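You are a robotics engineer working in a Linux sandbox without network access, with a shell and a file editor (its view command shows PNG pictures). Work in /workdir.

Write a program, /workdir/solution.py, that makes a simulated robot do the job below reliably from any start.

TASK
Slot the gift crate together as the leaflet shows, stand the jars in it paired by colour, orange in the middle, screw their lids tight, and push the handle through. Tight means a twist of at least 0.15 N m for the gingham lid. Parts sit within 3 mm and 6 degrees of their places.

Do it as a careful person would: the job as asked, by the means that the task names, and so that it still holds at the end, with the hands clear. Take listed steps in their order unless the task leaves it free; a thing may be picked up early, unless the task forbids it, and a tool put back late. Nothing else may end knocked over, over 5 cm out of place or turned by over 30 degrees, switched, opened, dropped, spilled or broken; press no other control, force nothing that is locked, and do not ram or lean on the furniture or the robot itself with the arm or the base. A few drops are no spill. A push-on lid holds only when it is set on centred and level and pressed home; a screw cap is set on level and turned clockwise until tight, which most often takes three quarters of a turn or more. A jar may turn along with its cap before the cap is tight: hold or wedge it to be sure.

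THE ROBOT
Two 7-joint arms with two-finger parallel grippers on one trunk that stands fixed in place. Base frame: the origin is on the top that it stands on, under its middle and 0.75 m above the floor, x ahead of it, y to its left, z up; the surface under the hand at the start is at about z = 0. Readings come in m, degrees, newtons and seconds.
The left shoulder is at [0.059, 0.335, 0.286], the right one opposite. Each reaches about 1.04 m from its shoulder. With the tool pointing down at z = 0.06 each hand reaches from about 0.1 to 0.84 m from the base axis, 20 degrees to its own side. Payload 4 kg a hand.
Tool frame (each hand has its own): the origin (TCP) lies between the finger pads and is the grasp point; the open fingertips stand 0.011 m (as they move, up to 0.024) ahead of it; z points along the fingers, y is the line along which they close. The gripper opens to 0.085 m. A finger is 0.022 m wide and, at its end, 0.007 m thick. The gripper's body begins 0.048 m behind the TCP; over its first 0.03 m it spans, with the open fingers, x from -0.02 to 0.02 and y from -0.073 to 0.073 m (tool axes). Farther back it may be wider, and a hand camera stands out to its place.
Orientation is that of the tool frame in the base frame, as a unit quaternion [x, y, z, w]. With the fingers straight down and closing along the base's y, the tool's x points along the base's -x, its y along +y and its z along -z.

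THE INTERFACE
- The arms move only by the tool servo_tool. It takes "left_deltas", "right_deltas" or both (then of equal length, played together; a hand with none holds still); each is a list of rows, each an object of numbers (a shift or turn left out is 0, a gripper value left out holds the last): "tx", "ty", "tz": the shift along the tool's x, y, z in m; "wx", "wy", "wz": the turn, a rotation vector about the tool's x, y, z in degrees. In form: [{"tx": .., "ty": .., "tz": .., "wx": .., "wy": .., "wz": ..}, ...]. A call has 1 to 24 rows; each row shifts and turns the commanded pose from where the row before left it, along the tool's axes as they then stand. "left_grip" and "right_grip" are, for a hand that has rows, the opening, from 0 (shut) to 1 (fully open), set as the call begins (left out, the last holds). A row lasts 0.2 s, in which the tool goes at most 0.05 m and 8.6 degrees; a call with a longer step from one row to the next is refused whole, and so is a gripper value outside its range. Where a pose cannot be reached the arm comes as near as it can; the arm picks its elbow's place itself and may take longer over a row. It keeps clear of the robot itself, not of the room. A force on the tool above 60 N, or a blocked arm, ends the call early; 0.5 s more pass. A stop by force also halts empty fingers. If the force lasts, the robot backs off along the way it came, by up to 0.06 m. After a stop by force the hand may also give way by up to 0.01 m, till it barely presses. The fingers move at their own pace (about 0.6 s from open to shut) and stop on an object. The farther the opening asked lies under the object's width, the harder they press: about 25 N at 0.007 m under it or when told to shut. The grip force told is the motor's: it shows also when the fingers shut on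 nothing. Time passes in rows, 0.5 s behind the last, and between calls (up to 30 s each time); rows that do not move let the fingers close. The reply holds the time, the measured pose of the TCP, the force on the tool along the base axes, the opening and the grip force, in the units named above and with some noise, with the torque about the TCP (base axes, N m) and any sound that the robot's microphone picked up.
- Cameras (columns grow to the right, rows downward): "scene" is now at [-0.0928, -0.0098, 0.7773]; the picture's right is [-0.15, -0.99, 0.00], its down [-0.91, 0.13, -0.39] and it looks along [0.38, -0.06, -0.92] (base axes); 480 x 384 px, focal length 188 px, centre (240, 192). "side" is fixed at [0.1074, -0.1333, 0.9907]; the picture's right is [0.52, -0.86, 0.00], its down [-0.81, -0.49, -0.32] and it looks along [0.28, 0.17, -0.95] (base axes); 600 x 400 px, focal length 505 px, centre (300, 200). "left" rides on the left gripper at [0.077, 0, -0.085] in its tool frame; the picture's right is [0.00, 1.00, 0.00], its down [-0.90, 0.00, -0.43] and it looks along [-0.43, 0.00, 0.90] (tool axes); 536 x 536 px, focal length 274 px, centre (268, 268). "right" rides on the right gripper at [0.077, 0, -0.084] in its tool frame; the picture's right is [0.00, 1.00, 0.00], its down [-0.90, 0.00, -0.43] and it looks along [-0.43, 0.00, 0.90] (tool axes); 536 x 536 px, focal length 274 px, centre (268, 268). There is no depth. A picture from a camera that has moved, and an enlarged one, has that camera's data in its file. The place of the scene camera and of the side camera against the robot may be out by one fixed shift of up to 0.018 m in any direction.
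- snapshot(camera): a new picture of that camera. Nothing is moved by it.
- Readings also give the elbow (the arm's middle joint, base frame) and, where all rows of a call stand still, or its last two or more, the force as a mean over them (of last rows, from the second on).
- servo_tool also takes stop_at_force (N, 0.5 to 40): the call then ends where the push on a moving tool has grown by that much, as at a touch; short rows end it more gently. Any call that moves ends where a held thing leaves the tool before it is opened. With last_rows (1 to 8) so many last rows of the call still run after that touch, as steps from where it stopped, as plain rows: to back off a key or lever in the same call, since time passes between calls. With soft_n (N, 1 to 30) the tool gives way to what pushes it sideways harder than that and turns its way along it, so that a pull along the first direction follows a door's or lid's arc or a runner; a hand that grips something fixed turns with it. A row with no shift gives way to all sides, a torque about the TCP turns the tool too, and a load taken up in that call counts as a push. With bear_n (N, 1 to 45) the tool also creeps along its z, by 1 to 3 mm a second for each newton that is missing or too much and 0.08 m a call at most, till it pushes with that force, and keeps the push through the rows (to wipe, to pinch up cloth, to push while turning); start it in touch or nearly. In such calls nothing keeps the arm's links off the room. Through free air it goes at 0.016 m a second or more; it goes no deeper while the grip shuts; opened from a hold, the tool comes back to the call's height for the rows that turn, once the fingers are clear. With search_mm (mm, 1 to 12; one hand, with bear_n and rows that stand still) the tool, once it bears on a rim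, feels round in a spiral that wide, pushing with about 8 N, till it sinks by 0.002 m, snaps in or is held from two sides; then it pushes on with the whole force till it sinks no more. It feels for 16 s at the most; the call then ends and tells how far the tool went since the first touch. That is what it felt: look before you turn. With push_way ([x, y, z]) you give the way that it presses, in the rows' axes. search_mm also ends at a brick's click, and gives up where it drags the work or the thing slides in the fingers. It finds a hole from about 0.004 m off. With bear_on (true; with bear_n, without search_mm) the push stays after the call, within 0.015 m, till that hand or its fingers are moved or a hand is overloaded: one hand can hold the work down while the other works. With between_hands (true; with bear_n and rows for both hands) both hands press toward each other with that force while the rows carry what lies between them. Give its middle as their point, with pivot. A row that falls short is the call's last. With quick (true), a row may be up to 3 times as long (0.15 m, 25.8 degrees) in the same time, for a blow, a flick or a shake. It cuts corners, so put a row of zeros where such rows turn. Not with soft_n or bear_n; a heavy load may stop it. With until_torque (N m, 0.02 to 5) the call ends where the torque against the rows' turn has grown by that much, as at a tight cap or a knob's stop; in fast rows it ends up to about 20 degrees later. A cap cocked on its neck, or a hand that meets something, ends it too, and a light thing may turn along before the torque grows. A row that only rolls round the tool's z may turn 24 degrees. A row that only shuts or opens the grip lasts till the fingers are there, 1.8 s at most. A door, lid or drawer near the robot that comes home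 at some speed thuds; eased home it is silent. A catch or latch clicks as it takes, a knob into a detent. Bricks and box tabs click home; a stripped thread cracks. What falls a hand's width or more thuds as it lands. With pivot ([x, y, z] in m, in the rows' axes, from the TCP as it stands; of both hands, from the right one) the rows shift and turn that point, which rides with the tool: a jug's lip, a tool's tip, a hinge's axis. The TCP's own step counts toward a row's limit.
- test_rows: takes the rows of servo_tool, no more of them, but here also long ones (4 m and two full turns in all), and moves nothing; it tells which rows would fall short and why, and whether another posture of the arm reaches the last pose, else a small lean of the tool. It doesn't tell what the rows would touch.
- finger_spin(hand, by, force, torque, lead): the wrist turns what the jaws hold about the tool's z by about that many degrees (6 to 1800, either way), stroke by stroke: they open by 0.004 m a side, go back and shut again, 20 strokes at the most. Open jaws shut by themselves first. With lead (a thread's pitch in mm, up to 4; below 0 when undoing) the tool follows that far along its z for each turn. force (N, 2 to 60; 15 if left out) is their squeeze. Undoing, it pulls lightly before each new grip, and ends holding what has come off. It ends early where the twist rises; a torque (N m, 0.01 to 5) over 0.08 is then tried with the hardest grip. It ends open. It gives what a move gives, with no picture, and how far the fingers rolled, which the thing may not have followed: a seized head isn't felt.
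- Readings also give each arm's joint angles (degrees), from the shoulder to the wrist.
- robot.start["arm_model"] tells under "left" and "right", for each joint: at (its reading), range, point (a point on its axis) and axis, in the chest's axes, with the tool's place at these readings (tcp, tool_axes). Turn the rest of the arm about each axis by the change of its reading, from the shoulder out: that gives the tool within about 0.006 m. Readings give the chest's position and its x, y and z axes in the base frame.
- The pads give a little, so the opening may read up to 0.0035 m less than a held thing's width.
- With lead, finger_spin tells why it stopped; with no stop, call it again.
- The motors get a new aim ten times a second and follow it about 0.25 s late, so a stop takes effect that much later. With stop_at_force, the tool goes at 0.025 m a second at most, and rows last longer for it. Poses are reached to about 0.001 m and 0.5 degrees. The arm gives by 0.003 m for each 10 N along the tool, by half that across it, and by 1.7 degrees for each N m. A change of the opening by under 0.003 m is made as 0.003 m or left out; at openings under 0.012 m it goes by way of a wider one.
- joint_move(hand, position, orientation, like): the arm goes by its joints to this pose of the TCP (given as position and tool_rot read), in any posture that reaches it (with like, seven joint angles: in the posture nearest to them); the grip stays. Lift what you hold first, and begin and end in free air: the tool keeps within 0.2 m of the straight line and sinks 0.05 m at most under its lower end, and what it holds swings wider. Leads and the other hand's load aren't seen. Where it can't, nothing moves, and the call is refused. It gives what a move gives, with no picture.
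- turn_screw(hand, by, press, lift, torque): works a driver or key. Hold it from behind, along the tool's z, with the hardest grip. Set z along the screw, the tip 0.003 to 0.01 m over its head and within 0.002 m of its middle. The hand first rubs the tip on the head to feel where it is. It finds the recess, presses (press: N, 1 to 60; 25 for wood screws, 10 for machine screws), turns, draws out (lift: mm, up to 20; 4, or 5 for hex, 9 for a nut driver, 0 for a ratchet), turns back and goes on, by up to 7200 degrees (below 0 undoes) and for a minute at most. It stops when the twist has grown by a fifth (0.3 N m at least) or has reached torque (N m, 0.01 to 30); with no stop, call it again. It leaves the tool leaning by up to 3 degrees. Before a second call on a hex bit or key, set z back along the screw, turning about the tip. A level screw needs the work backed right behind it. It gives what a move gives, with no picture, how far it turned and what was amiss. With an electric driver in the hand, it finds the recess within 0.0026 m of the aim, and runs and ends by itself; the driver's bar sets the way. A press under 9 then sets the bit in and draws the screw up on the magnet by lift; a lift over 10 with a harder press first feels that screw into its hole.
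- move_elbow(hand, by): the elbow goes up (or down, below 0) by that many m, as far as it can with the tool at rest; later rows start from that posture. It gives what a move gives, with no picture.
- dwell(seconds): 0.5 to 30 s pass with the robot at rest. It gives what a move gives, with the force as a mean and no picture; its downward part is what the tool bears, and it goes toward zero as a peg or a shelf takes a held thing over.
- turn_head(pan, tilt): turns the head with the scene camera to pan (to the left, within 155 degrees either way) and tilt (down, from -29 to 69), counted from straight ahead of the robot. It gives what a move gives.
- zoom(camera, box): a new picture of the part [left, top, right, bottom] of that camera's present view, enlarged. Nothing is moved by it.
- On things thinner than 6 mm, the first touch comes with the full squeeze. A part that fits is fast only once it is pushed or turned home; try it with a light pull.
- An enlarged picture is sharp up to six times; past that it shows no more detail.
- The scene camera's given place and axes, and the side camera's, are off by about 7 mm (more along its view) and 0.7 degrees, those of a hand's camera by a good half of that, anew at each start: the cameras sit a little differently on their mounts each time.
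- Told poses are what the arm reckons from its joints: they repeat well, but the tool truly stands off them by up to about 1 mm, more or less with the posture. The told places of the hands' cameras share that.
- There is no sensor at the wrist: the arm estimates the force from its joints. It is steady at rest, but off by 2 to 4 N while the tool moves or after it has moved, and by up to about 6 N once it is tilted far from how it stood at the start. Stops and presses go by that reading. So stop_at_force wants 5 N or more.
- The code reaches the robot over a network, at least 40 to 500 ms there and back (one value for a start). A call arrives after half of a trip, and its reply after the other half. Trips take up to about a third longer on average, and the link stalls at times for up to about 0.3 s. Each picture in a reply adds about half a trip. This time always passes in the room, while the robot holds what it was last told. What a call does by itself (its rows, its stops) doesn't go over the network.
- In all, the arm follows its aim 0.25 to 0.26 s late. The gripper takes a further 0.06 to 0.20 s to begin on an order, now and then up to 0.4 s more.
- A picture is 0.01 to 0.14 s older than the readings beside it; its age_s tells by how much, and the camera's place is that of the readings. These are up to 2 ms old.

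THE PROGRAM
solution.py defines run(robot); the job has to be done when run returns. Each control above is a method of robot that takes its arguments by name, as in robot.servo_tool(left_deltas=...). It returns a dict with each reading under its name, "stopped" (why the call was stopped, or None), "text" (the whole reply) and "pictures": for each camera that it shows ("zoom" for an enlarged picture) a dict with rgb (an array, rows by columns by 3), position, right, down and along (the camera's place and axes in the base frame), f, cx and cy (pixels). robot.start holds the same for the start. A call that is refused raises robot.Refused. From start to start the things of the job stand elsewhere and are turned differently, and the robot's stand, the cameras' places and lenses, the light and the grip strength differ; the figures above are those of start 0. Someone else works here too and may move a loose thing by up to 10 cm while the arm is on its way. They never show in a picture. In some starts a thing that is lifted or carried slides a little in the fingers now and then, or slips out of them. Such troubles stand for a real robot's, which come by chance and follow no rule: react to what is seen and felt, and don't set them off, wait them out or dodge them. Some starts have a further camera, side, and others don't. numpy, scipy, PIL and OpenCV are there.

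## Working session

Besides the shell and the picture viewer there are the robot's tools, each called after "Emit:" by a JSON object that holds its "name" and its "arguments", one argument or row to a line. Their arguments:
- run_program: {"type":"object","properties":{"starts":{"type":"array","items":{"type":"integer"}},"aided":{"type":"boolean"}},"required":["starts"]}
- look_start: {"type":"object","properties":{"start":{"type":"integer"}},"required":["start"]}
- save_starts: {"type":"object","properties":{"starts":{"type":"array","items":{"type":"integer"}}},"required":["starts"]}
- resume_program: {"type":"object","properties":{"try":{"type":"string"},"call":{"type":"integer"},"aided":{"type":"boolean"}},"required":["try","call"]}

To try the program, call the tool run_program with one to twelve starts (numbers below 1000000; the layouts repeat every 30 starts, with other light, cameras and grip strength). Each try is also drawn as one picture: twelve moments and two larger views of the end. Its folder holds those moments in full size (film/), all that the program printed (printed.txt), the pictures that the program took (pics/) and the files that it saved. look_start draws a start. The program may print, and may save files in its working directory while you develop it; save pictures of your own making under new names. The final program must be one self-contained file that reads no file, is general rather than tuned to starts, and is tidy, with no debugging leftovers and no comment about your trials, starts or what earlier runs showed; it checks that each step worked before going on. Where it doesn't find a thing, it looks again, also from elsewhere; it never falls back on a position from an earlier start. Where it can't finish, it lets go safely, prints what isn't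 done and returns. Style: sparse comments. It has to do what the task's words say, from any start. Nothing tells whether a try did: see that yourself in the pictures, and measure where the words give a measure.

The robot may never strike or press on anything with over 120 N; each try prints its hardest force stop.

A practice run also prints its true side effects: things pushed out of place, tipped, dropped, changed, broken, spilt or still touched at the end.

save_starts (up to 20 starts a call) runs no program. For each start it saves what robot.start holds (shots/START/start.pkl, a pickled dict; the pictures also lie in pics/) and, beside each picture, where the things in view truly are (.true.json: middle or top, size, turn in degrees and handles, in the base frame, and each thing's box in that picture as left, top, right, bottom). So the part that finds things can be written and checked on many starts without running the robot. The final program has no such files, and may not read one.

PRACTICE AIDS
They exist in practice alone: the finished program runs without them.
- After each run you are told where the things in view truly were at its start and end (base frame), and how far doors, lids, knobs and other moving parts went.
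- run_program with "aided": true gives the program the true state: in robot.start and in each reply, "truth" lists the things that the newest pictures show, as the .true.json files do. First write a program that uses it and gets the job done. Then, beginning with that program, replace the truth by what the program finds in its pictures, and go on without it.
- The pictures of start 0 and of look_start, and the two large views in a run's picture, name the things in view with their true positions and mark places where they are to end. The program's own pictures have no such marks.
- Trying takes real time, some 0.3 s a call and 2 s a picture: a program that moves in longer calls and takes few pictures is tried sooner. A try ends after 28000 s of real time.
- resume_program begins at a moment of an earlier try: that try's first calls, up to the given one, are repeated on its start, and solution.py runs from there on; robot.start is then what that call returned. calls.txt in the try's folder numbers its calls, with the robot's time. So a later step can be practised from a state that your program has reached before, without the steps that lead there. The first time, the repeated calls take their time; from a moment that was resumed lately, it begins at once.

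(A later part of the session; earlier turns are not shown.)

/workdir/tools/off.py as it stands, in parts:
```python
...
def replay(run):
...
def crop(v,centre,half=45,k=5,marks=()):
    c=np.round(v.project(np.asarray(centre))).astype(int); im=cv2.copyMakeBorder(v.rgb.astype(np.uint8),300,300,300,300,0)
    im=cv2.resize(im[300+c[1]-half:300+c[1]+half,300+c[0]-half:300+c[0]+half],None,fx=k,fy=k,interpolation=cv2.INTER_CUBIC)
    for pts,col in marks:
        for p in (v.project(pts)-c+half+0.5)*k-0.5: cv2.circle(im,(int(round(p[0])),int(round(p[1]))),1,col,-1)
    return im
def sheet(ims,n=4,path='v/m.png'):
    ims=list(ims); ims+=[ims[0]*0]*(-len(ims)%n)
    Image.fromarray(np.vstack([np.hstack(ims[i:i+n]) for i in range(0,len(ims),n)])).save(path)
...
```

Emit:
{"name": "run_program", "arguments": {
  "starts": [1,4,12,15,16,17,18,20,21,41],
  "aided": true
}}

```text
start 1: the program ran to its end; ended at 529 s after 270 calls; force stops 0; side effects: none; picture: runs/033_start1/film.png
truly, at the start (base frame, m): crate end middle [0.348, 0.22, 0.072], turned -90.0 degrees; crate side middle [0.515, 0.27, 0.028], turned -90.0 degrees; short divider middle [0.455, 0.07, 0.024], turned -90.0 degrees; crate end middle [0.292, 0.22, 0.072], turned -90.0 degrees; crate side middle [0.463, 0.27, 0.028], turned -90.0 degrees; short divider middle [0.455, -0.07, 0.024], turned -90.0 degrees; long divider middle [0.408, 0.27, 0.024], turned -90.0 degrees; little cherry jam jar middle [0.513, -0.17, 0.035], turned -90.0 degrees; little cherry jam jar middle [0.437, -0.25, 0.035], turned -90.0 degrees; little apricot jam jar middle [0.513, -0.25, 0.035], turned -90.0 degrees; little apricot jam jar middle [0.437, -0.33, 0.035], turned -90.0 degrees;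 little grape jam jar middle [0.57, -0.338, 0.031], turned -118.0 degrees; little grape jam jar middle [0.437, -0.17, 0.035], turned -90.0 degrees; crate handle middle [0.515, 0.0, 0.023], turned 0.0 degrees; gingham lid middle [0.361, -0.17, 0.015], turned -90.0 degrees; gingham lid middle [0.185, -0.085, 0.006], turned -119.0 degrees
truly, at the end (base frame, m): crate end middle [0.34, -0.084, 0.073], turned -180.0 degrees; crate side middle [0.284, -0.001, 0.04], turned -90.0 degrees; short divider middle [0.423, 0.039, 0.024], turned -85.0 degrees; crate end middle [0.34, 0.084, 0.073], turned -180.0 degrees; crate side middle [0.396, 0.0, 0.04], turned -90.0 degrees; short divider middle [0.341, -0.028, 0.036], turned -180.0 degrees; long divider middle [0.34, 0.0, 0.036], turned 90.0 degrees; little cherry jam jar middle [0.513, -0.17, 0.035], turned -90.0 degrees; little cherry jam jar middle [0.437, -0.25, 0.035], turned -90.0 degrees; little apricot jam jar middle [0.513, -0.25, 0.035], turned -90.0 degrees; little apricot jam jar middle [0.437, -0.33, 0.035], turned -90.0 degrees; little grape jam jar middle [0.57, -0.338, 0.031], turned -118.0 degrees; little grape jam jar middle [0.437, -0.17, 0.035], turned -90.0 degrees; crate handle middle [0.515, 0.0, 0.023], turned 0.0 degrees; gingham lid middle [0.361, -0.17, 0.015], turned -90.0 degrees; gingham lid middle [0.185, -0.085, 0.006], turned -119.0 degrees
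short divider: the left arm was stopped: stopped in row 8 (left hand): the held thing left the tool; the commanded pose is now the measured one
short divider: the short divider is out of the fingers' reach
short divider: the short divider is out of the fingers' reach
short divider: the short divider is out of the fingers' reach
short divider: the short divider is out of the fingers' reach
short divider: the short divider is out of the fingers' reach
short divider: the short divider is out of the fingers' reach
short divider: the short divider is out of the fingers' reach
Stopped: the short divider would not go in
Not done: short divider, cherry jar, cherry jar, apricot jar, apricot jar, grape jar, grape jar, cherry lid, cherry lid, apricot lid, apricot lid, grape lid, grape lid, handle

start 4: the program ran to its end; ended at 1713 s after 901 calls; force stops 0; side effects: none; picture: runs/033_start4/film.png
truly, at the start (base frame, m): crate end middle [0.348, 0.22, 0.072], turned -90.0 degrees; crate side middle [0.515, 0.27, 0.028], turned -90.0 degrees; short divider middle [0.455, 0.07, 0.024], turned -90.0 degrees; crate end middle [0.292, 0.22, 0.072], turned -90.0 degrees; crate side middle [0.463, 0.27, 0.028], turned -90.0 degrees; short divider middle [0.455, -0.07, 0.024], turned -90.0 degrees; long divider middle [0.408, 0.27, 0.024], turned -90.0 degrees; little cherry jam jar middle [0.513, -0.17, 0.035], turned -90.0 degrees; little cherry jam jar middle [0.437, -0.25, 0.035], turned -90.0 degrees; little apricot jam jar middle [0.533, -0.238, 0.035], turned -67.0 degrees; little apricot jam jar middle [0.437, -0.33, 0.035], turned -90.0 degrees; little grape jam jar middle [0.513, -0.33, 0.035], turned -90.0 degrees; little grape jam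 jar middle [0.437, -0.17, 0.035], turned -90.0 degrees; crate handle middle [0.515, 0.0, 0.023], turned 0.0 degrees; gingham lid middle [0.36, -0.155, 0.015], turned -143.0 degrees; gingham lid middle [0.196, -0.176, 0.006], turned 12.0 degrees
truly, at the end (base frame, m): crate end middle [0.339, -0.084, 0.073], turned 180.0 degrees; crate side middle [0.283, 0.001, 0.04], turned -90.0 degrees; short divider middle [0.34, -0.027, 0.036], turned -3.0 degrees; crate end middle [0.339, 0.084, 0.073], turned 180.0 degrees; crate side middle [0.395, 0.0, 0.04], turned -90.0 degrees; short divider middle [0.339, 0.029, 0.036], turned 180.0 degrees; long divider middle [0.339, 0.001, 0.036], turned 91.0 degrees; little cherry jam jar middle [0.31, 0.057, 0.047], turned 0.0 degrees; little cherry jam jar middle [0.369, 0.055, 0.047], turned -89.0 degrees; little apricot jam jar middle [0.368, 0.002, 0.047], turned -178.0 degrees; little apricot jam jar middle [0.312, 0.001, 0.047], turned -91.0 degrees; little grape jam jar middle [0.368, -0.056, 0.047], turned 1.0 degrees; little grape jam jar middle [0.31, -0.056, 0.047], turned -89.0 degrees; crate handle middle [0.338, 0.001, 0.12], turned 0.0 degrees; gingham lid middle [0.312, 0.001, 0.071], turned -121.0 degrees; gingham lid middle [0.368, -0.056, 0.071], turned -134.0 degrees
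The crate is packed.

start 12: the program ran to its end; ended at 1652 s after 994 calls; force stops 0; side effects: none; picture: runs/033_start12/film.png
truly, at the start (base frame, m): crate end middle [0.348, 0.22, 0.072], turned -90.0 degrees; crate side middle [0.515, 0.27, 0.028], turned -90.0 degrees; short divider middle [0.455, 0.07, 0.024], turned -90.0 degrees; crate end middle [0.292, 0.22, 0.072], turned -90.0 degrees; crate side middle [0.463, 0.27, 0.028], turned -90.0 degrees; short divider middle [0.568, -0.074, 0.004], turned -92.0 degrees; long divider middle [0.408, 0.27, 0.024], turned -90.0 degrees; little cherry jam jar middle [0.513, -0.17, 0.035], turned -90.0 degrees; little cherry jam jar middle [0.427, -0.261, 0.035], turned 131.0 degrees; little apricot jam jar middle [0.505, -0.234, 0.035], turned -91.0 degrees; little apricot jam jar middle [0.437, -0.33, 0.035], turned -90.0 degrees; little grape jam jar middle [0.513, -0.33, 0.035], turned -90.0 degrees; little grape jam jar middle [0.439, -0.184, 0.035], turned 95.0 degrees; crate handle middle [0.515, 0.0, 0.023], turned 0.0 degrees; gingham lid middle [0.361, -0.17, 0.015], turned -90.0 degrees; gingham lid middle [0.18, -0.108, 0.006], turned 108.0 degrees
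truly, at the end (base frame, m): crate end middle [0.34, -0.084, 0.073], turned 0.0 degrees; crate side middle [0.285, -0.001, 0.04], turned -90.0 degrees; short divider middle [0.341, -0.028, 0.036], turned 180.0 degrees; crate end middle [0.341, 0.084, 0.073], turned 180.0 degrees; crate side middle [0.397, -0.001, 0.04], turned -90.0 degrees; short divider middle [0.342, 0.028, 0.036], turned -180.0 degrees; long divider middle [0.342, -0.001, 0.036], turned -90.0 degrees; little cherry jam jar middle [0.313, 0.055, 0.047], turned -90.0 degrees; little cherry jam jar middle [0.37, 0.055, 0.047], turned 90.0 degrees; little apricot jam jar middle [0.37, 0.001, 0.047], turned -88.0 degrees; little apricot jam jar middle [0.314, 0.001, 0.047], turned -91.0 degrees; little grape jam jar middle [0.37, -0.056, 0.047], turned -1.0 degrees; little grape jam jar middle [0.313, -0.055, 0.047], turned 87.0 degrees; crate handle middle [0.341, 0.0, 0.12], turned -7.0 degrees; gingham lid middle [0.313, -0.055, 0.071], turned -104.0 degrees; gingham lid middle [0.37, 0.001, 0.071], turned -11.0 degrees
The crate is packed.

start 15: the program ran to its end; ended at 1909 s after 978 calls; force stops 0; side effects: none; picture: runs/033_start15/film.png
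truly, at the start (base frame, m): crate end middle [0.348, 0.22, 0.072], turned -90.0 degrees; crate side middle [0.515, 0.27, 0.028], turned -90.0 degrees; short divider middle [0.222, 0.167, 0.021], turned 173.0 degrees; crate end middle [0.292, 0.22, 0.072], turned -90.0 degrees; crate side middle [0.463, 0.27, 0.028], turned -90.0 degrees; short divider middle [0.455, -0.07, 0.024], turned -90.0 degrees; long divider middle [0.408, 0.27, 0.024], turned -90.0 degrees; little cherry jam jar middle [0.513, -0.17, 0.035], turned -90.0 degrees; little cherry jam jar middle [0.437, -0.25, 0.035], turned -90.0 degrees; little apricot jam jar middle [0.533, -0.267, 0.035], turned 85.0 degrees; little apricot jam jar middle [0.437, -0.33, 0.035], turned -90.0 degrees; little grape jam jar middle [0.513, -0.33, 0.035], turned -90.0 degrees; little grape jam jar middle [0.437, -0.17, 0.035], turned -90.0 degrees; crate handle middle [0.515, 0.0, 0.023], turned 0.0 degrees; gingham lid middle [0.361, -0.17, 0.015], turned -90.0 degrees; gingham lid middle [0.175, -0.1, 0.006], turned -16.0 degrees
truly, at the end (base frame, m): crate end middle [0.337, -0.084, 0.073], turned -2.0 degrees; crate side middle [0.284, 0.002, 0.04], turned -92.0 degrees; short divider middle [0.341, 0.028, 0.036], turned -3.0 degrees; crate end middle [0.343, 0.084, 0.073], turned 178.0 degrees; crate side middle [0.396, -0.002, 0.04], turned -92.0 degrees; short divider middle [0.339, -0.027, 0.036], turned 177.0 degrees; long divider middle [0.34, 0.0, 0.036], turned 89.0 degrees; little cherry jam jar middle [0.313, 0.057, 0.047], turned -93.0 degrees; little cherry jam jar middle [0.37, 0.055, 0.047], turned -90.0 degrees; little apricot jam jar middle [0.367, 0.0, 0.047], turned -180.0 degrees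; little apricot jam jar middle [0.313, 0.002, 0.047], turned -2.0 degrees; little grape jam jar middle [0.367, -0.057, 0.047], turned -2.0 degrees; little grape jam jar middle [0.311, -0.055, 0.047], turned -91.0 degrees; crate handle middle [0.339, -0.001, 0.12], turned -2.0 degrees; gingham lid middle [0.37, 0.055, 0.071], turned -166.0 degrees; gingham lid middle [0.311, -0.055, 0.071], turned 178.0 degrees
apricot lid: the jar does not stand square
The crate is packed.

start 16: the program ran to its end; ended at 1945 s after 1053 calls; force stops 0; side effects: none; picture: runs/033_start16/film.png
truly, at the start (base frame, m): crate end middle [0.348, 0.22, 0.072], turned -90.0 degrees; crate side middle [0.515, 0.27, 0.028], turned -90.0 degrees; short divider middle [0.455, 0.07, 0.024], turned -90.0 degrees; crate end middle [0.292, 0.22, 0.072], turned -90.0 degrees; crate side middle [0.463, 0.27, 0.028], turned -90.0 degrees; short divider middle [0.455, -0.07, 0.024], turned -90.0 degrees; long divider middle [0.491, 0.27, 0.024], turned 89.0 degrees; little cherry jam jar middle [0.513, -0.17, 0.035], turned -90.0 degrees; little cherry jam jar middle [0.437, -0.25, 0.035], turned -90.0 degrees; little apricot jam jar middle [0.513, -0.25, 0.035], turned -90.0 degrees; little apricot jam jar middle [0.437, -0.33, 0.035], turned -90.0 degrees; little grape jam jar middle [0.529, -0.339, 0.035], turned 0.0 degrees; little grape jam jar middle [0.437, -0.17, 0.035], turned -90.0 degrees; crate handle middle [0.515, 0.0, 0.023], turned 0.0 degrees; gingham lid middle [0.376, -0.175, 0.015], turned 85.0 degrees; gingham lid middle [0.163, -0.117, 0.006], turned -45.0 degrees
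truly, at the end (base frame, m): crate end middle [0.341, -0.084, 0.073], turned -180.0 degrees; crate side middle [0.397, 0.0, 0.04], turned -90.0 degrees; short divider middle [0.34, -0.027, 0.036], turned -177.0 degrees; crate end middle [0.341, 0.084, 0.073], turned -180.0 degrees; crate side middle [0.284, 0.0, 0.04], turned -90.0 degrees; short divider middle [0.342, 0.029, 0.036], turned 1.0 degrees; long divider middle [0.341, 0.001, 0.036], turned -92.0 degrees; little cherry jam jar middle [0.311, 0.057, 0.047], turned 0.0 degrees; little cherry jam jar middle [0.37, 0.057, 0.047], turned -88.0 degrees; little apricot jam jar middle [0.369, 0.003, 0.047], turned 3.0 degrees; little apricot jam jar middle [0.313, -0.001, 0.047], turned -180.0 degrees; little grape jam jar middle [0.37, -0.055, 0.047], turned 90.0 degrees; little grape jam jar middle [0.311, -0.057, 0.047], turned -90.0 degrees; crate handle middle [0.515, 0.0, 0.023], turned 0.0 degrees; gingham lid middle [0.311, 0.057, 0.071], turned -77.0 degrees; gingham lid middle [0.369, 0.003, 0.071], turned -175.0 degrees
side: the side was set down for a new grip
apricot jar: the jar was not gripped
cherry lid: the right arm was stopped: stopped in row 20 (right hand): the held thing left the tool; the commanded pose is now the measured one
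cherry lid: the lid was not gripped
grape lid: no grape lid is to be found
grape lid: no grape lid is to be found
grape lid: no grape lid is to be found
grape lid: no grape lid is to be found
grape lid: no grape lid is to be found
grape lid: no grape lid is to be found
grape lid: no grape lid is to be found
Stopped: the grape lid would not go in
Not done: grape lid, handle

start 17: the program ran to its end; ended at 1946 s after 967 calls; force stops 0; side effects: none; picture: runs/033_start17/film.png
truly, at the start (base frame, m): crate end middle [0.348, 0.22, 0.072], turned -90.0 degrees; crate side middle [0.515, 0.27, 0.028], turned -90.0 degrees; short divider middle [0.175, 0.14, 0.015], turned 10.0 degrees; crate end middle [0.292, 0.22, 0.072], turned -90.0 degrees; crate side middle [0.463, 0.27, 0.028], turned -90.0 degrees; short divider middle [0.455, -0.07, 0.024], turned -90.0 degrees; long divider middle [0.408, 0.27, 0.024], turned -90.0 degrees; little cherry jam jar middle [0.513, -0.17, 0.035], turned -90.0 degrees; little cherry jam jar middle [0.444, -0.242, 0.035], turned -33.0 degrees; little apricot jam jar middle [0.513, -0.25, 0.035], turned -90.0 degrees; little apricot jam jar middle [0.437, -0.33, 0.035], turned -90.0 degrees; little grape jam jar middle [0.513, -0.33, 0.035], turned -90.0 degrees; little grape jam jar middle [0.437, -0.17, 0.035], turned -90.0 degrees; crate handle middle [0.515, 0.0, 0.023], turned 0.0 degrees; gingham lid middle [0.35, -0.147, 0.015], turned -53.0 degrees; gingham lid middle [0.246, -0.143, 0.013], turned -95.0 degrees
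truly, at the end (base frame, m): crate end middle [0.341, -0.084, 0.073], turned -1.0 degrees; crate side middle [0.285, 0.001, 0.04], turned -91.0 degrees; short divider middle [0.342, 0.029, 0.036], turned 0.0 degrees; crate end middle [0.342, 0.084, 0.073], turned 179.0 degrees; crate side middle [0.397, 0.0, 0.04], turned -91.0 degrees; short divider middle [0.341, -0.027, 0.036], turned 176.0 degrees; long divider middle [0.341, 0.001, 0.036], turned -90.0 degrees; little cherry jam jar middle [0.313, 0.056, 0.047], turned -91.0 degrees; little cherry jam jar middle [0.371, 0.057, 0.047], turned 90.0 degrees; little apricot jam jar middle [0.37, 0.002, 0.047], turned -88.0 degrees; little apricot jam jar middle [0.315, 0.001, 0.047], turned -2.0 degrees; little grape jam jar middle [0.37, -0.056, 0.047], turned -1.0 degrees; little grape jam jar middle [0.312, -0.055, 0.047], turned -91.0 degrees; crate handle middle [0.342, 0.001, 0.12], turned -1.0 degrees; gingham lid middle [0.313, 0.056, 0.071], turned 164.0 degrees; gingham lid middle [0.315, 0.001, 0.071], turned -137.0 degrees
cherry lid: the lid is not between the fingers
grape lid: the lid was set down for a new grip
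The crate is packed.

start 18: the program ran to its end; ended at 1720 s after 995 calls; force stops 0; side effects: none; picture: runs/033_start18/film.png
truly, at the start (base frame, m): crate end middle [0.348, 0.22, 0.072], turned -90.0 degrees; crate side middle [0.515, 0.27, 0.028], turned -90.0 degrees; short divider middle [0.455, 0.07, 0.024], turned -90.0 degrees; crate end middle [0.292, 0.22, 0.072], turned -90.0 degrees; crate side middle [0.463, 0.27, 0.028], turned -90.0 degrees; short divider middle [0.455, -0.07, 0.024], turned -90.0 degrees; long divider middle [0.408, 0.27, 0.024], turned -90.0 degrees; little cherry jam jar middle [0.503, -0.188, 0.035], turned 172.0 degrees; little cherry jam jar middle [0.437, -0.25, 0.035], turned -90.0 degrees; little apricot jam jar middle [0.534, -0.25, 0.035], turned 4.0 degrees; little apricot jam jar middle [0.437, -0.33, 0.035], turned -90.0 degrees; little grape jam jar middle [0.513, -0.33, 0.035], turned -90.0 degrees; little grape jam jar middle [0.437, -0.17, 0.035], turned -90.0 degrees; crate handle middle [0.515, 0.0, 0.023], turned 0.0 degrees; gingham lid middle [0.373, -0.159, 0.015], turned -51.0 degrees; gingham lid middle [0.266, -0.147, 0.015], turned 134.0 degrees
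truly, at the end (base frame, m): crate end middle [0.347, 0.067, 0.073], turned 180.0 degrees; crate side middle [0.29, -0.017, 0.04], turned -90.0 degrees; short divider middle [0.346, -0.044, 0.036], turned -179.0 degrees; crate end middle [0.345, -0.101, 0.073], turned 0.0 degrees; crate side middle [0.402, -0.017, 0.04], turned -90.0 degrees; short divider middle [0.347, 0.012, 0.036], turned -178.0 degrees; long divider middle [0.347, -0.017, 0.036], turned -90.0 degrees; little cherry jam jar middle [0.375, 0.04, 0.047], turned -90.0 degrees; little cherry jam jar middle [0.318, 0.04, 0.047], turned -1.0 degrees; little apricot jam jar middle [0.375, -0.013, 0.047], turned 2.0 degrees; little apricot jam jar middle [0.318, -0.016, 0.047], turned 91.0 degrees; little grape jam jar middle [0.387, -0.245, 0.035], turned -48.0 degrees; little grape jam jar middle [0.317, -0.071, 0.047], turned -89.0 degrees; crate handle middle [0.516, -0.001, 0.023], turned 0.0 degrees; gingham lid middle [0.318, -0.016, 0.071], turned -133.0 degrees; gingham lid middle [0.318, 0.04, 0.071], turned 2.0 degrees
grape lid: the lid catches
grape lid: the lid catches
grape lid: the lid catches
grape lid: the lid catches
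grape lid: the lid catches
grape lid: the lid catches
grape lid: the lid catches
Stopped: the grape lid would not go in
Not done: grape lid, grape lid, handle

start 20: the program ran to its end; ended at 1767 s after 892 calls; force stops 0; side effects: none; picture: runs/033_start20/film.png
truly, at the start (base frame, m): crate end middle [0.348, 0.22, 0.072], turned -90.0 degrees; crate side middle [0.515, 0.27, 0.028], turned -90.0 degrees; short divider middle [0.202, 0.121, 0.015], turned 86.0 degrees; crate end middle [0.292, 0.22, 0.072], turned -90.0 degrees; crate side middle [0.463, 0.27, 0.028], turned -90.0 degrees; short divider middle [0.455, -0.07, 0.024], turned -90.0 degrees; long divider middle [0.408, 0.27, 0.024], turned -90.0 degrees; little cherry jam jar middle [0.529, -0.175, 0.035], turned 37.0 degrees; little cherry jam jar middle [0.437, -0.25, 0.035], turned -90.0 degrees; little apricot jam jar middle [0.5, -0.253, 0.035], turned -25.0 degrees; little apricot jam jar middle [0.437, -0.33, 0.035], turned -90.0 degrees; little grape jam jar middle [0.64, -0.323, 0.026], turned -41.0 degrees; little grape jam jar middle [0.437, -0.17, 0.035], turned -90.0 degrees; crate handle middle [0.515, 0.0, 0.023], turned 0.0 degrees; gingham lid middle [0.363, -0.185, 0.015], turned 10.0 degrees; gingham lid middle [0.201, -0.124, 0.006], turned -170.0 degrees
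truly, at the end (base frame, m): crate end middle [0.34, -0.084, 0.073], turned 180.0 degrees; crate side middle [0.284, 0.001, 0.04], turned -90.0 degrees; short divider middle [0.341, 0.029, 0.036], turned 178.0 degrees; crate end middle [0.341, 0.085, 0.073], turned 180.0 degrees; crate side middle [0.397, 0.001, 0.04], turned -90.0 degrees; short divider middle [0.341, -0.027, 0.036], turned -2.0 degrees; long divider middle [0.341, 0.001, 0.036], turned 90.0 degrees; little cherry jam jar middle [0.37, 0.057, 0.047], turned 0.0 degrees; little cherry jam jar middle [0.312, 0.057, 0.047], turned -1.0 degrees; little apricot jam jar middle [0.369, 0.001, 0.047], turned -178.0 degrees; little apricot jam jar middle [0.311, 0.001, 0.047], turned -90.0 degrees; little grape jam jar middle [0.37, -0.055, 0.047], turned 88.0 degrees; little grape jam jar middle [0.312, -0.055, 0.047], turned -90.0 degrees; crate handle middle [0.341, 0.001, 0.12], turned 25.0 degrees; gingham lid middle [0.37, -0.055, 0.071], turned -89.0 degrees; gingham lid middle [0.312, -0.055, 0.071], turned -13.0 degrees
The crate is packed.

start 21: the program ran to its end; ended at 1649 s after 1029 calls; force stops 0; side effects: none; picture: runs/033_start21/film.png
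truly, at the start (base frame, m): crate end middle [0.348, 0.22, 0.072], turned -90.0 degrees; crate side middle [0.515, 0.27, 0.028], turned -90.0 degrees; short divider middle [0.49, 0.135, 0.024], turned -16.0 degrees; crate end middle [0.292, 0.22, 0.072], turned -90.0 degrees; crate side middle [0.463, 0.27, 0.028], turned -90.0 degrees; short divider middle [0.455, -0.07, 0.024], turned -90.0 degrees; long divider middle [0.437, 0.272, 0.024], turned 90.0 degrees; little cherry jam jar middle [0.513, -0.17, 0.035], turned -90.0 degrees; little cherry jam jar middle [0.437, -0.25, 0.035], turned -90.0 degrees; little apricot jam jar middle [0.513, -0.25, 0.035], turned -90.0 degrees; little apricot jam jar middle [0.437, -0.33, 0.035], turned -90.0 degrees; little grape jam jar middle [0.513, -0.33, 0.035], turned -90.0 degrees; little grape jam jar middle [0.433, -0.187, 0.035], turned -9.0 degrees; crate handle middle [0.515, 0.0, 0.023], turned 0.0 degrees; gingham lid middle [0.355, -0.147, 0.015], turned 104.0 degrees; gingham lid middle [0.289, -0.199, 0.015], turned -6.0 degrees
truly, at the end (base frame, m): crate end middle [0.336, -0.082, 0.073], turned 177.0 degrees; crate side middle [0.284, 0.005, 0.04], turned -93.0 degrees; short divider middle [0.343, 0.031, 0.036], turned 179.0 degrees; crate end middle [0.346, 0.085, 0.073], turned 177.0 degrees; crate side middle [0.397, -0.001, 0.04], turned -93.0 degrees; short divider middle [0.34, -0.025, 0.036], turned -5.0 degrees; long divider middle [0.341, 0.002, 0.036], turned 87.0 degrees; little cherry jam jar middle [0.315, 0.06, 0.047], turned -90.0 degrees; little cherry jam jar middle [0.373, 0.057, 0.047], turned -94.0 degrees; little apricot jam jar middle [0.37, 0.004, 0.047], turned -90.0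 degrees; little apricot jam jar middle [0.313, 0.005, 0.047], turned -92.0 degrees; little grape jam jar middle [0.367, -0.056, 0.047], turned -4.0 degrees; little grape jam jar middle [0.31, -0.052, 0.047], turned 87.0 degrees; crate handle middle [0.341, 0.02, 0.108], turned 86.0 degrees; gingham lid middle [0.367, -0.056, 0.071], turned -60.0 degrees; gingham lid middle [0.37, 0.004, 0.071], turned -178.0 degrees
cherry lid: the lid catches
handle: the handle is not seen in its holes
handle: the handle is not seen in its holes
handle: the handle is not seen in its holes
handle: the handle is not seen in its holes
handle: the handle is not seen in its holes
handle: the handle is not seen in its holes
handle: the handle is not seen in its holes
Stopped: the handle would not go in
Not done: handle

start 41: the program ran to its end; ended at 585 s after 305 calls; force stops 0; side effects: none; picture: runs/033_start41/film.png
truly, at the start (base frame, m): crate end middle [0.348, 0.22, 0.072], turned -90.0 degrees; crate side middle [0.515, 0.27, 0.028], turned -90.0 degrees; short divider middle [0.455, 0.07, 0.024], turned -90.0 degrees; crate end middle [0.292, 0.22, 0.072], turned -90.0 degrees; crate side middle [0.463, 0.27, 0.028], turned -90.0 degrees; short divider middle [0.455, -0.07, 0.024], turned -90.0 degrees; long divider middle [0.318, 0.328, 0.024], turned -179.0 degrees; little cherry jam jar middle [0.512, -0.145, 0.035], turned -105.0 degrees; little cherry jam jar middle [0.434, -0.234, 0.035], turned 71.0 degrees; little apricot jam jar middle [0.518, -0.214, 0.035], turned 13.0 degrees; little apricot jam jar middle [0.437, -0.33, 0.035], turned -90.0 degrees; little grape jam jar middle [0.513, -0.33, 0.035], turned -90.0 degrees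; little grape jam jar middle [0.437, -0.17, 0.035], turned -90.0 degrees; crate handle middle [0.515, 0.0, 0.023], turned 0.0 degrees; gingham lid middle [0.361, -0.17, 0.015], turned -90.0 degrees; gingham lid middle [0.238, -0.185, 0.011], turned -57.0 degrees
truly, at the end (base frame, m): crate end middle [0.427, 0.014, 0.039], turned -134.0 degrees; crate side middle [0.515, 0.27, 0.028], turned -90.0 degrees; short divider middle [0.456, 0.07, 0.024], turned -90.0 degrees; crate end middle [0.34, -0.084, 0.073], turned -180.0 degrees; crate side middle [0.463, 0.27, 0.028], turned -90.0 degrees; short divider middle [0.455, -0.07, 0.024], turned -90.0 degrees; long divider middle [0.318, 0.328, 0.024], turned -179.0 degrees; little cherry jam jar middle [0.512, -0.145, 0.035], turned -105.0 degrees; little cherry jam jar middle [0.434, -0.234, 0.035], turned 71.0 degrees; little apricot jam jar middle [0.518, -0.214, 0.035], turned 13.0 degrees; little apricot jam jar middle [0.437, -0.33, 0.035], turned -90.0 degrees; little grape jam jar middle [0.513, -0.33, 0.035], turned -90.0 degrees; little grape jam jar middle [0.437, -0.17, 0.035], turned -90.0 degrees; crate handle middle [0.515, 0.0, 0.023], turned 0.0 degrees; gingham lid middle [0.361, -0.17, 0.015], turned -90.0 degrees; gingham lid middle [0.238, -0.185, 0.011], turned -57.0 degrees
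end: the left arm was stopped: stopped in row 9 (left hand): the held thing left the tool; the commanded pose is now the measured one
end: no end is to be found
end: no end is to be found
end: no end is to be found
end: no end is to be found
end: no end is to be found
end: no end is to be found
end: no end is to be found
Stopped: the end would not go in
Not done: end, side, side, long divider, short divider, short divider, cherry jar, cherry jar, apricot jar, apricot jar, grape jar, grape jar, cherry lid, cherry lid, apricot lid, apricot lid, grape lid, grape lid, handle
```

```bash
cd /workdir && awk '/=== step 11/,/=== step 13/' runs/033_start18/log.txt | cut -c1-190
```

```text
349 625 === step 11 grape jar real 604
349 625 plan direct jar 2.751 right [   0.5145   -0.3313    0.0748 -195.9183    0.        0.    ] 0.05
352 631 seen jar err [ 0.2 -1.7  0. ] true [ 0.513 -0.33   0.035] yaw -0.4/-90.0 tilt 0.0/0
352 631 plan direct jar 2.751 right [   0.5132   -0.3317    0.0748 -195.3716   -0.        0.    ] 0.05
355 635 seen jar err [ 0.7 -1.2 -0. ] true [ 0.513 -0.33   0.035] yaw 0.1/-90.0 tilt 0.0/0
355 635 plan direct jar 2.751 right [   0.5137   -0.3312    0.0748 -194.9216    0.       -0.    ] 0.05
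359 642 grip jar 0.0355 0.036
363 648 held before jar err [ 1.3 -0.7  0.8] true [ 0.368 -0.045  0.14 ] yaw 90.3/0.0 tilt 0.3/1
363 648 held 0.79 jar err [ 1.5 -1.7 -0.4] true [ 0.368 -0.045  0.14 ] yaw 90.7/0.0 tilt 0.2/1
363 648 crate 0.8726 [342.3  -0.4   1.4] y0.20
365 650 held before jar err [1.4 0.3 0.9] true [ 0.368 -0.046  0.11 ] yaw 90.3/0.0 tilt 0.3/1
365 650 held 0.78 jar err [ 1.5 -0.7 -0.2] true [ 0.368 -0.046  0.11 ] yaw 90.6/0.0 tilt 0.1/1
365 650 crate 0.8503 [342.5  -0.2   1.5] y0.16
367 656 lowered 0 0 0.0005164
367 656 lowered jar err [0.6 0.3 0.5] true [ 0.37  -0.056  0.047] yaw 90.3/0.0 tilt 0.2/0
371 660 crate 0.8325 [342.3  -0.1   1. ] y0.18
371 660 placed 0.69 jar err [ 0.8 -0.8 -0. ] true [ 0.37  -0.056  0.047] yaw 90.5/0.0 tilt 0.0/0
371 660 === step 12 grape jar real 627
371 660 plan direct jar 7.554 right [  0.4382  -0.1706   0.0748 -91.0193   0.      -0.    ] 0.05
374 666 seen jar err [ 1.7 -1.1  0. ] true [ 0.437 -0.17   0.035] yaw 1.2/-90.0 tilt 0.0/0
374 666 plan direct jar 7.554 right [  0.4387  -0.1711   0.0748 -88.793    0.      -0.    ] 0.05
377 670 seen jar err [ 1.6 -1.3  0. ] true [ 0.437 -0.17   0.035] yaw 1.5/-90.0 tilt 0.0/0
377 670 plan direct jar 7.554 right [  0.4386  -0.1713   0.0748 -88.5136   0.      -0.    ] 0.05
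381 678 grip jar 0.036 0.036
385 683 held before jar err [ 1.1 -0.8  0.7] true [ 0.313 -0.044  0.14 ] yaw 0.1/-91.0 tilt 0.2/0
385 683 held 0.80 jar err [ 1.5 -0.5 -0.2] true [ 0.313 -0.044  0.14 ] yaw -1.4/-91.0 tilt 0.4/0
385 683 crate 0.8551 [342.2  -0.1   1.4] y0.12
387 685 held before jar err [ 1.4 -1.5  0.3] true [ 0.313 -0.043  0.11 ] yaw 0.1/-91.0 tilt 0.4/0
387 685 held 0.77 jar err [ 1.7 -0.7 -0.8] true [ 0.313 -0.043  0.11 ] yaw 0.4/-91.0 tilt 2.6/0
387 685 crate 0.8499 [342.2   0.2   1.1] y0.19
389 690   .. stopped in row 17 (right hand): the force on the tool changed by as much as was asked; the commanded  
389 690 lowered 0 0 6.263e-05
389 690 lowered jar err [ 0.6 -1.1 -0. ] true [ 0.314 -0.054  0.047] yaw 0.1/-91.0 tilt 0.3/0
393 694 crate 0.8568 [342.1   0.    1. ] y0.13
393 694 placed 0.75 jar err [ 1.  -1.1 -0. ] true [ 0.314 -0.054  0.047] yaw -0.2/-91.0 tilt 0.0/0
393 694 === step 13 cherry lid real 651
```

View /workdir/runs/033_start18/film.png

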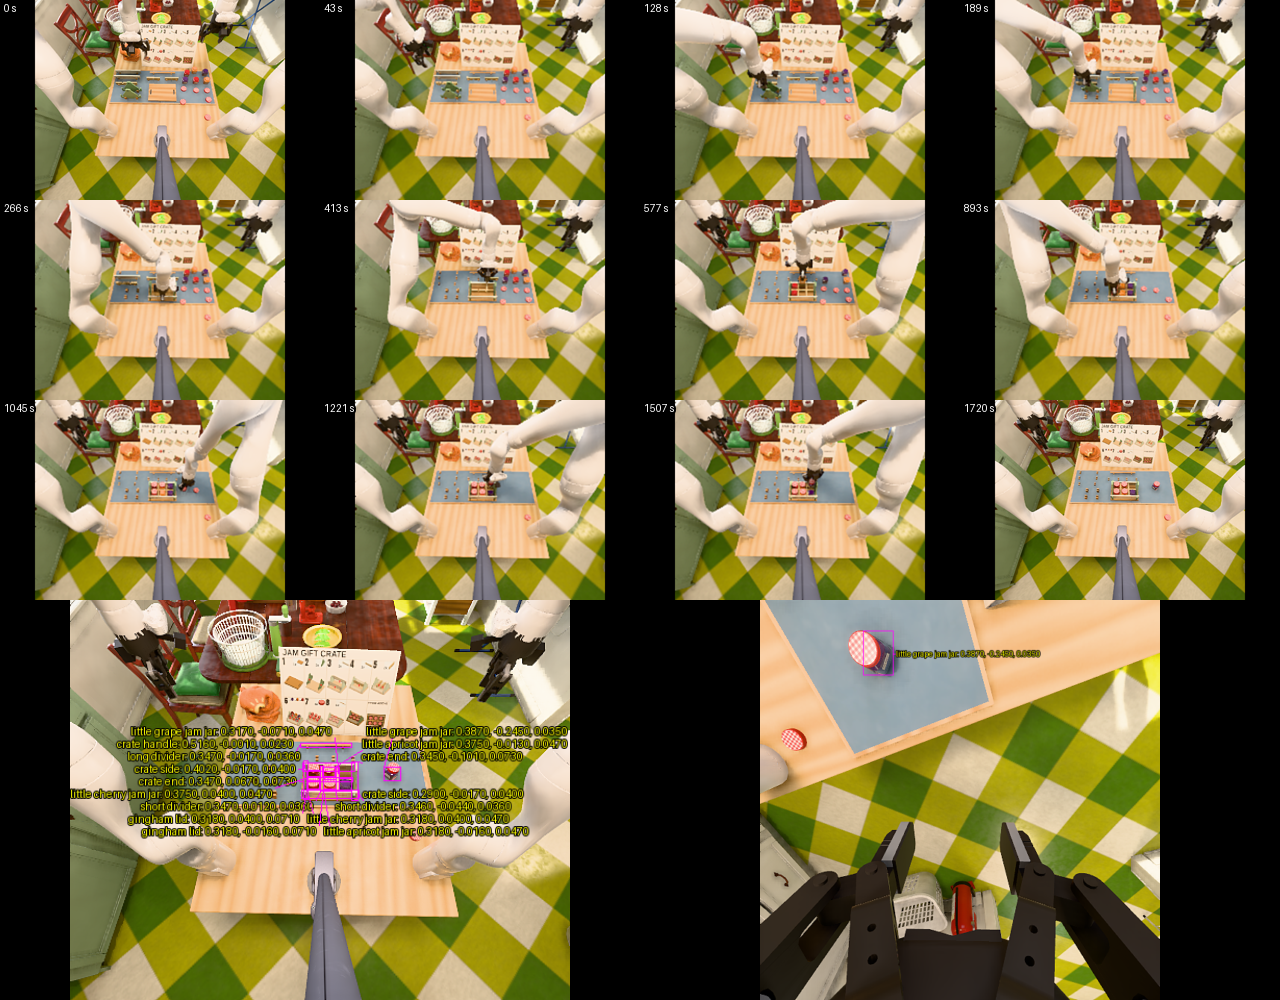

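```bash
cd /workdir && awk '/=== step 17/,0' runs/033_start18/log.txt | cut -c1-170 | head -60; grep -h "lowered [0-9-]" runs/03[13]_start*/log.txt | awk '$6>0.0015' | wc -l
```

```text
642 1117 === step 17 grape lid real 1076
642 1117 plan direct lid 44.19 right [   0.3625   -0.2503    0.0375 -165.0577    0.       -0.    ] 0.056
645 1126 seen lid [ 362.1 -250.5   14.5] y-0.37 tilt 0.0
645 1126 plan direct lid 4.195 right [   0.3621   -0.2505    0.0375 -165.3706    0.        0.    ] 0.056
648 1131 seen lid [ 361.9 -250.7   14.5] y-0.03 tilt 0.0
648 1131 plan direct lid 4.195 right [   0.3619   -0.2507    0.0375 -165.0271   -0.        0.    ] 0.056
652 1140 grip lid 0.0415 0.042
656 1146 held before lid [370.4 -44.6 162.6] y59.95 tilt 0.3
656 1146 held 0.87 lid [370.9 -44.8 163.8] y59.84 tilt 0.1
656 1146 crate 0.7216 [343.1   0.3   1.1] y-0.07
658 1148 held before lid [370.6 -45.  107.8] y59.82 tilt 0.1
658 1148 held 0.85 lid [370.6 -45.  107.8] y59.80 tilt 0.1
658 1148 crate 0.6099 [343.    0.7   1.4] y-0.13
658 1148 locate jar 0.8865
658 1148 jar jar err [ 1.2 -1.2  0. ] true [ 0.37  -0.056  0.047] yaw 91.1/0.0 tilt 0.2/0
660 1152   .. stopped in row 9 (right hand): the force on the tool changed by as much as was asked; the commanded   
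660 1152 lowered 0 0 0.003896
660 1152 lowered lid [371.7 -56.7  77.4] y59.93 tilt 0.3
663 1155 held before lid [371.2 -46.1 164.5] y59.83 tilt 0.3
663 1155 held 0.85 lid [371.2 -46.3 164.3] y59.84 tilt 0.4
663 1155 crate 0.7007 [343.1   0.7   1.6] y-0.03
665 1157 held before lid [371.3 -45.7 108.4] y59.91 tilt 0.2
665 1157 held 0.83 lid [371.3 -45.6 108.4] y59.91 tilt 0.2
665 1157 crate 0.6721 [343.1   0.9   1.3] y-0.17
665 1157 locate jar 0.3961
665 1157 jar jar [371.3 -57.1  46.9] y91.04 tilt 0.2
667 1160   .. stopped in row 3 (right hand): the force on the tool changed by as much as was asked; the commanded   
667 1160 lowered 0 0 0.02955
667 1160 lowered lid [371.  -48.7 102.9] y60.04 tilt 0.3
670 1162 held before lid [371.4 -46.8 163.1] y59.90 tilt 0.2
670 1162 held 0.86 lid [371.4 -46.6 163.3] y59.99 tilt 1.4
670 1162 crate 0.7246 [342.8   0.4   1.5] y-0.06
672 1164 held before lid [370.9 -46.6 108.4] y60.02 tilt 0.2
672 1164 held 0.84 lid [370.9 -46.6 108.4] y60.03 tilt 0.2
672 1164 crate 0.6625 [343.    0.7   1.6] y-0.19
672 1164 locate jar 0.6824
672 1164 jar jar [373.9 -61.3  46.9] y89.27 tilt 0.1
674 1167   .. stopped in row 2 (right hand): the force on the tool changed by as much as was asked; the commanded   
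674 1167 lowered 1.5 0 0.03629
674 1167 lowered lid [374.7 -50.5 109.7] y59.73 tilt 0.3
677 1169 held before lid [374.6 -50.  164.1] y59.71 tilt 0.2
677 1169 held 0.86 lid [374.6 -49.9 164.2] y59.71 tilt 0.2
677 1169 crate 0.7175 [342.9   0.4   1.2] y-0.03
679 1170 held before lid [374.  -49.7 108. ] y60.21 tilt 0.5
679 1170 held 0.84 lid [373.9 -49.8 107.9] y60.20 tilt 0.5
679 1170 crate 0.671 [343.4   0.8   1.4] y-0.12
679 1170 locate jar 0.413
679 1170 jar jar [374.4 -61.   46.9] y89.35 tilt 0.1
681 1175   .. stopped in row 9 (right hand): the force on the tool changed by as much as was asked; the commanded   
681 1175 lowered -1.5 0 0.005546
681 1175 lowered lid [372.9 -60.2  79. ] y59.80 tilt 0.6
684 1177 held before lid [374.7 -49.7 163.9] y59.78 tilt 0.1
684 1177 held 0.86 lid [374.8 -49.7 163.9] y59.86 tilt 1.7
684 1177 crate 0.7302 [342.9  -0.1   1.4] y-0.11
686 1179 held before lid [373.6 -51.2 108.4] y59.94 tilt 0.2
686 1179 held 0.83 lid [373.6 -51.2 108.3] y59.92 tilt 0.3
686 1179 crate 0.7046 [343.3   0.3   1.5] y-0.22
686 1179 locate jar 0.7858
686 1179 jar jar [373.1 -65.3  46.8] y88.56 tilt 0.1
688 1183   .. stopped in row 7 (right hand): the force on the tool changed by as much as was asked; the commanded   
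93
```

```bash
cd /workdir && for f in runs/03[0-3]_start*/log.txt runs/028_start*/log.txt; do awk -v f=$f '/=== step 13/{on=1} /=== step 19/{on=0} on&&/force on the tool changed/{st=1} on&&/ lowered [0-9-]/{printf "%s%.1f%s ", ($4!=0||$5!=0)?"("$4","$5")":"", $6*1000, st?"*":""; st=0} END{print "  " f}' $f; done | cut -c1-150
cat > tools/t3.py <<'EOF'
from off import *
vs=replay('runs/033_start18')
ims=[]
for v in vs:
    if v.call in (656,658,663,665):
        T=v.tool@v.info['held'][1]
        ims.append(crop(v,T[:3,3]-[0,0,0.02],125,2))
sheet(ims,2)
EOF
python3 tools/t3.py
```

```text
  runs/030_start0/log.txt
-0.2* -0.4* -0.9 -0.4* -0.3* 4.6* -0.6*   runs/030_start10/log.txt
  runs/030_start11/log.txt
  runs/030_start13/log.txt
  runs/030_start2/log.txt
  runs/030_start3/log.txt
  runs/030_start5/log.txt
  runs/030_start6/log.txt
  runs/030_start8/log.txt
  runs/030_start9/log.txt
4.3* -0.1 -0.5* -0.1* -0.3* -0.1* 5.2* -0.1*   runs/031_start0/log.txt
  runs/031_start11/log.txt
3.5* 2.0* -0.2* -0.1* 4.9* -0.5* -0.8* -0.2*   runs/031_start13/log.txt
-0.6* -1.3* -1.0* -0.7* 4.5* -1.2*   runs/031_start2/log.txt
0.0* 2.9* 29.2* (1.5,0)28.6* (-1.5,0)35.9* (0,1.5)-0.5* 0.1* 0.1* 0.1* -0.2*   runs/031_start3/log.txt
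0.2* -0.3 5.0* 0.3* 4.0* -0.4* -0.2*   runs/031_start5/log.txt
-0.3* -0.6* 4.6* -0.2*   runs/031_start6/log.txt
0.5* 0.3* 0.3* 0.4* -0.1* 0.1   runs/031_start8/log.txt
-1.0* -0.1* 0.6* 5.3* 5.2* (1.5,0)0.2* 0.3* -0.1   runs/031_start9/log.txt
  runs/032_start2/log.txt
  runs/033_start1/log.txt
3.6* -0.1* 0.3* 5.4* 0.2* 0.2* 5.1* -0.2* -0.4*   runs/033_start12/log.txt
-0.3* -0.3* -0.1* 3.7* 4.8* (1.5,0)4.9* (-1.5,0)-0.5* 4.7* -0.5* -0.9*   runs/033_start15/log.txt
3.9* 5.0* (1.5,0)5.3* (-1.5,0)5.2* (0,1.5)5.1* (0,-1.5)-0.2* -0.2* -0.9* 0.0* -0.2*   runs/033_start16/log.txt
0.5* 0.4* 0.7* -0.6* 0.5* 0.2*   runs/033_start17/log.txt
0.2* 0.5* 0.2* 0.2* 3.9* 29.6* (1.5,0)36.3* (-1.5,0)5.5* (0,1.5)14.9* (0,-1.5)23.8* 37.0* 36.6* (1.5,0)36.8* (-1.5,0)36.1* (0,1.5)36.8* (0,-1.5)36.8* 
-0.6 -0.2* -0.5* -0.2 -0.1* -0.7*   runs/033_start20/log.txt
3.3* 28.6* (1.5,0)29.0* (-1.5,0)28.8* (0,1.5)28.9* (0,-1.5)29.1* 28.7* 29.0* (1.5,0)0.1* 0.2* -0.3* -0.2* 3.9* 29.2* (1.5,0)-0.4* 4.9* -0.4*   runs/03
0.8* 0.2* 0.6* 0.4* -0.8* -0.1   runs/033_start4/log.txt
  runs/033_start41/log.txt
  runs/028_start0/log.txt
-1.5 -1.1 -0.9*   runs/028_start1/log.txt
  runs/028_start13/log.txt
3.3* -1.9 -1.3* -0.5* 3.7* -1.3* -0.7* -1.0*   runs/028_start14/log.txt
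-1.6 -1.2* -1.0 -0.8 -0.8 -1.8   runs/028_start7/log.txt
```

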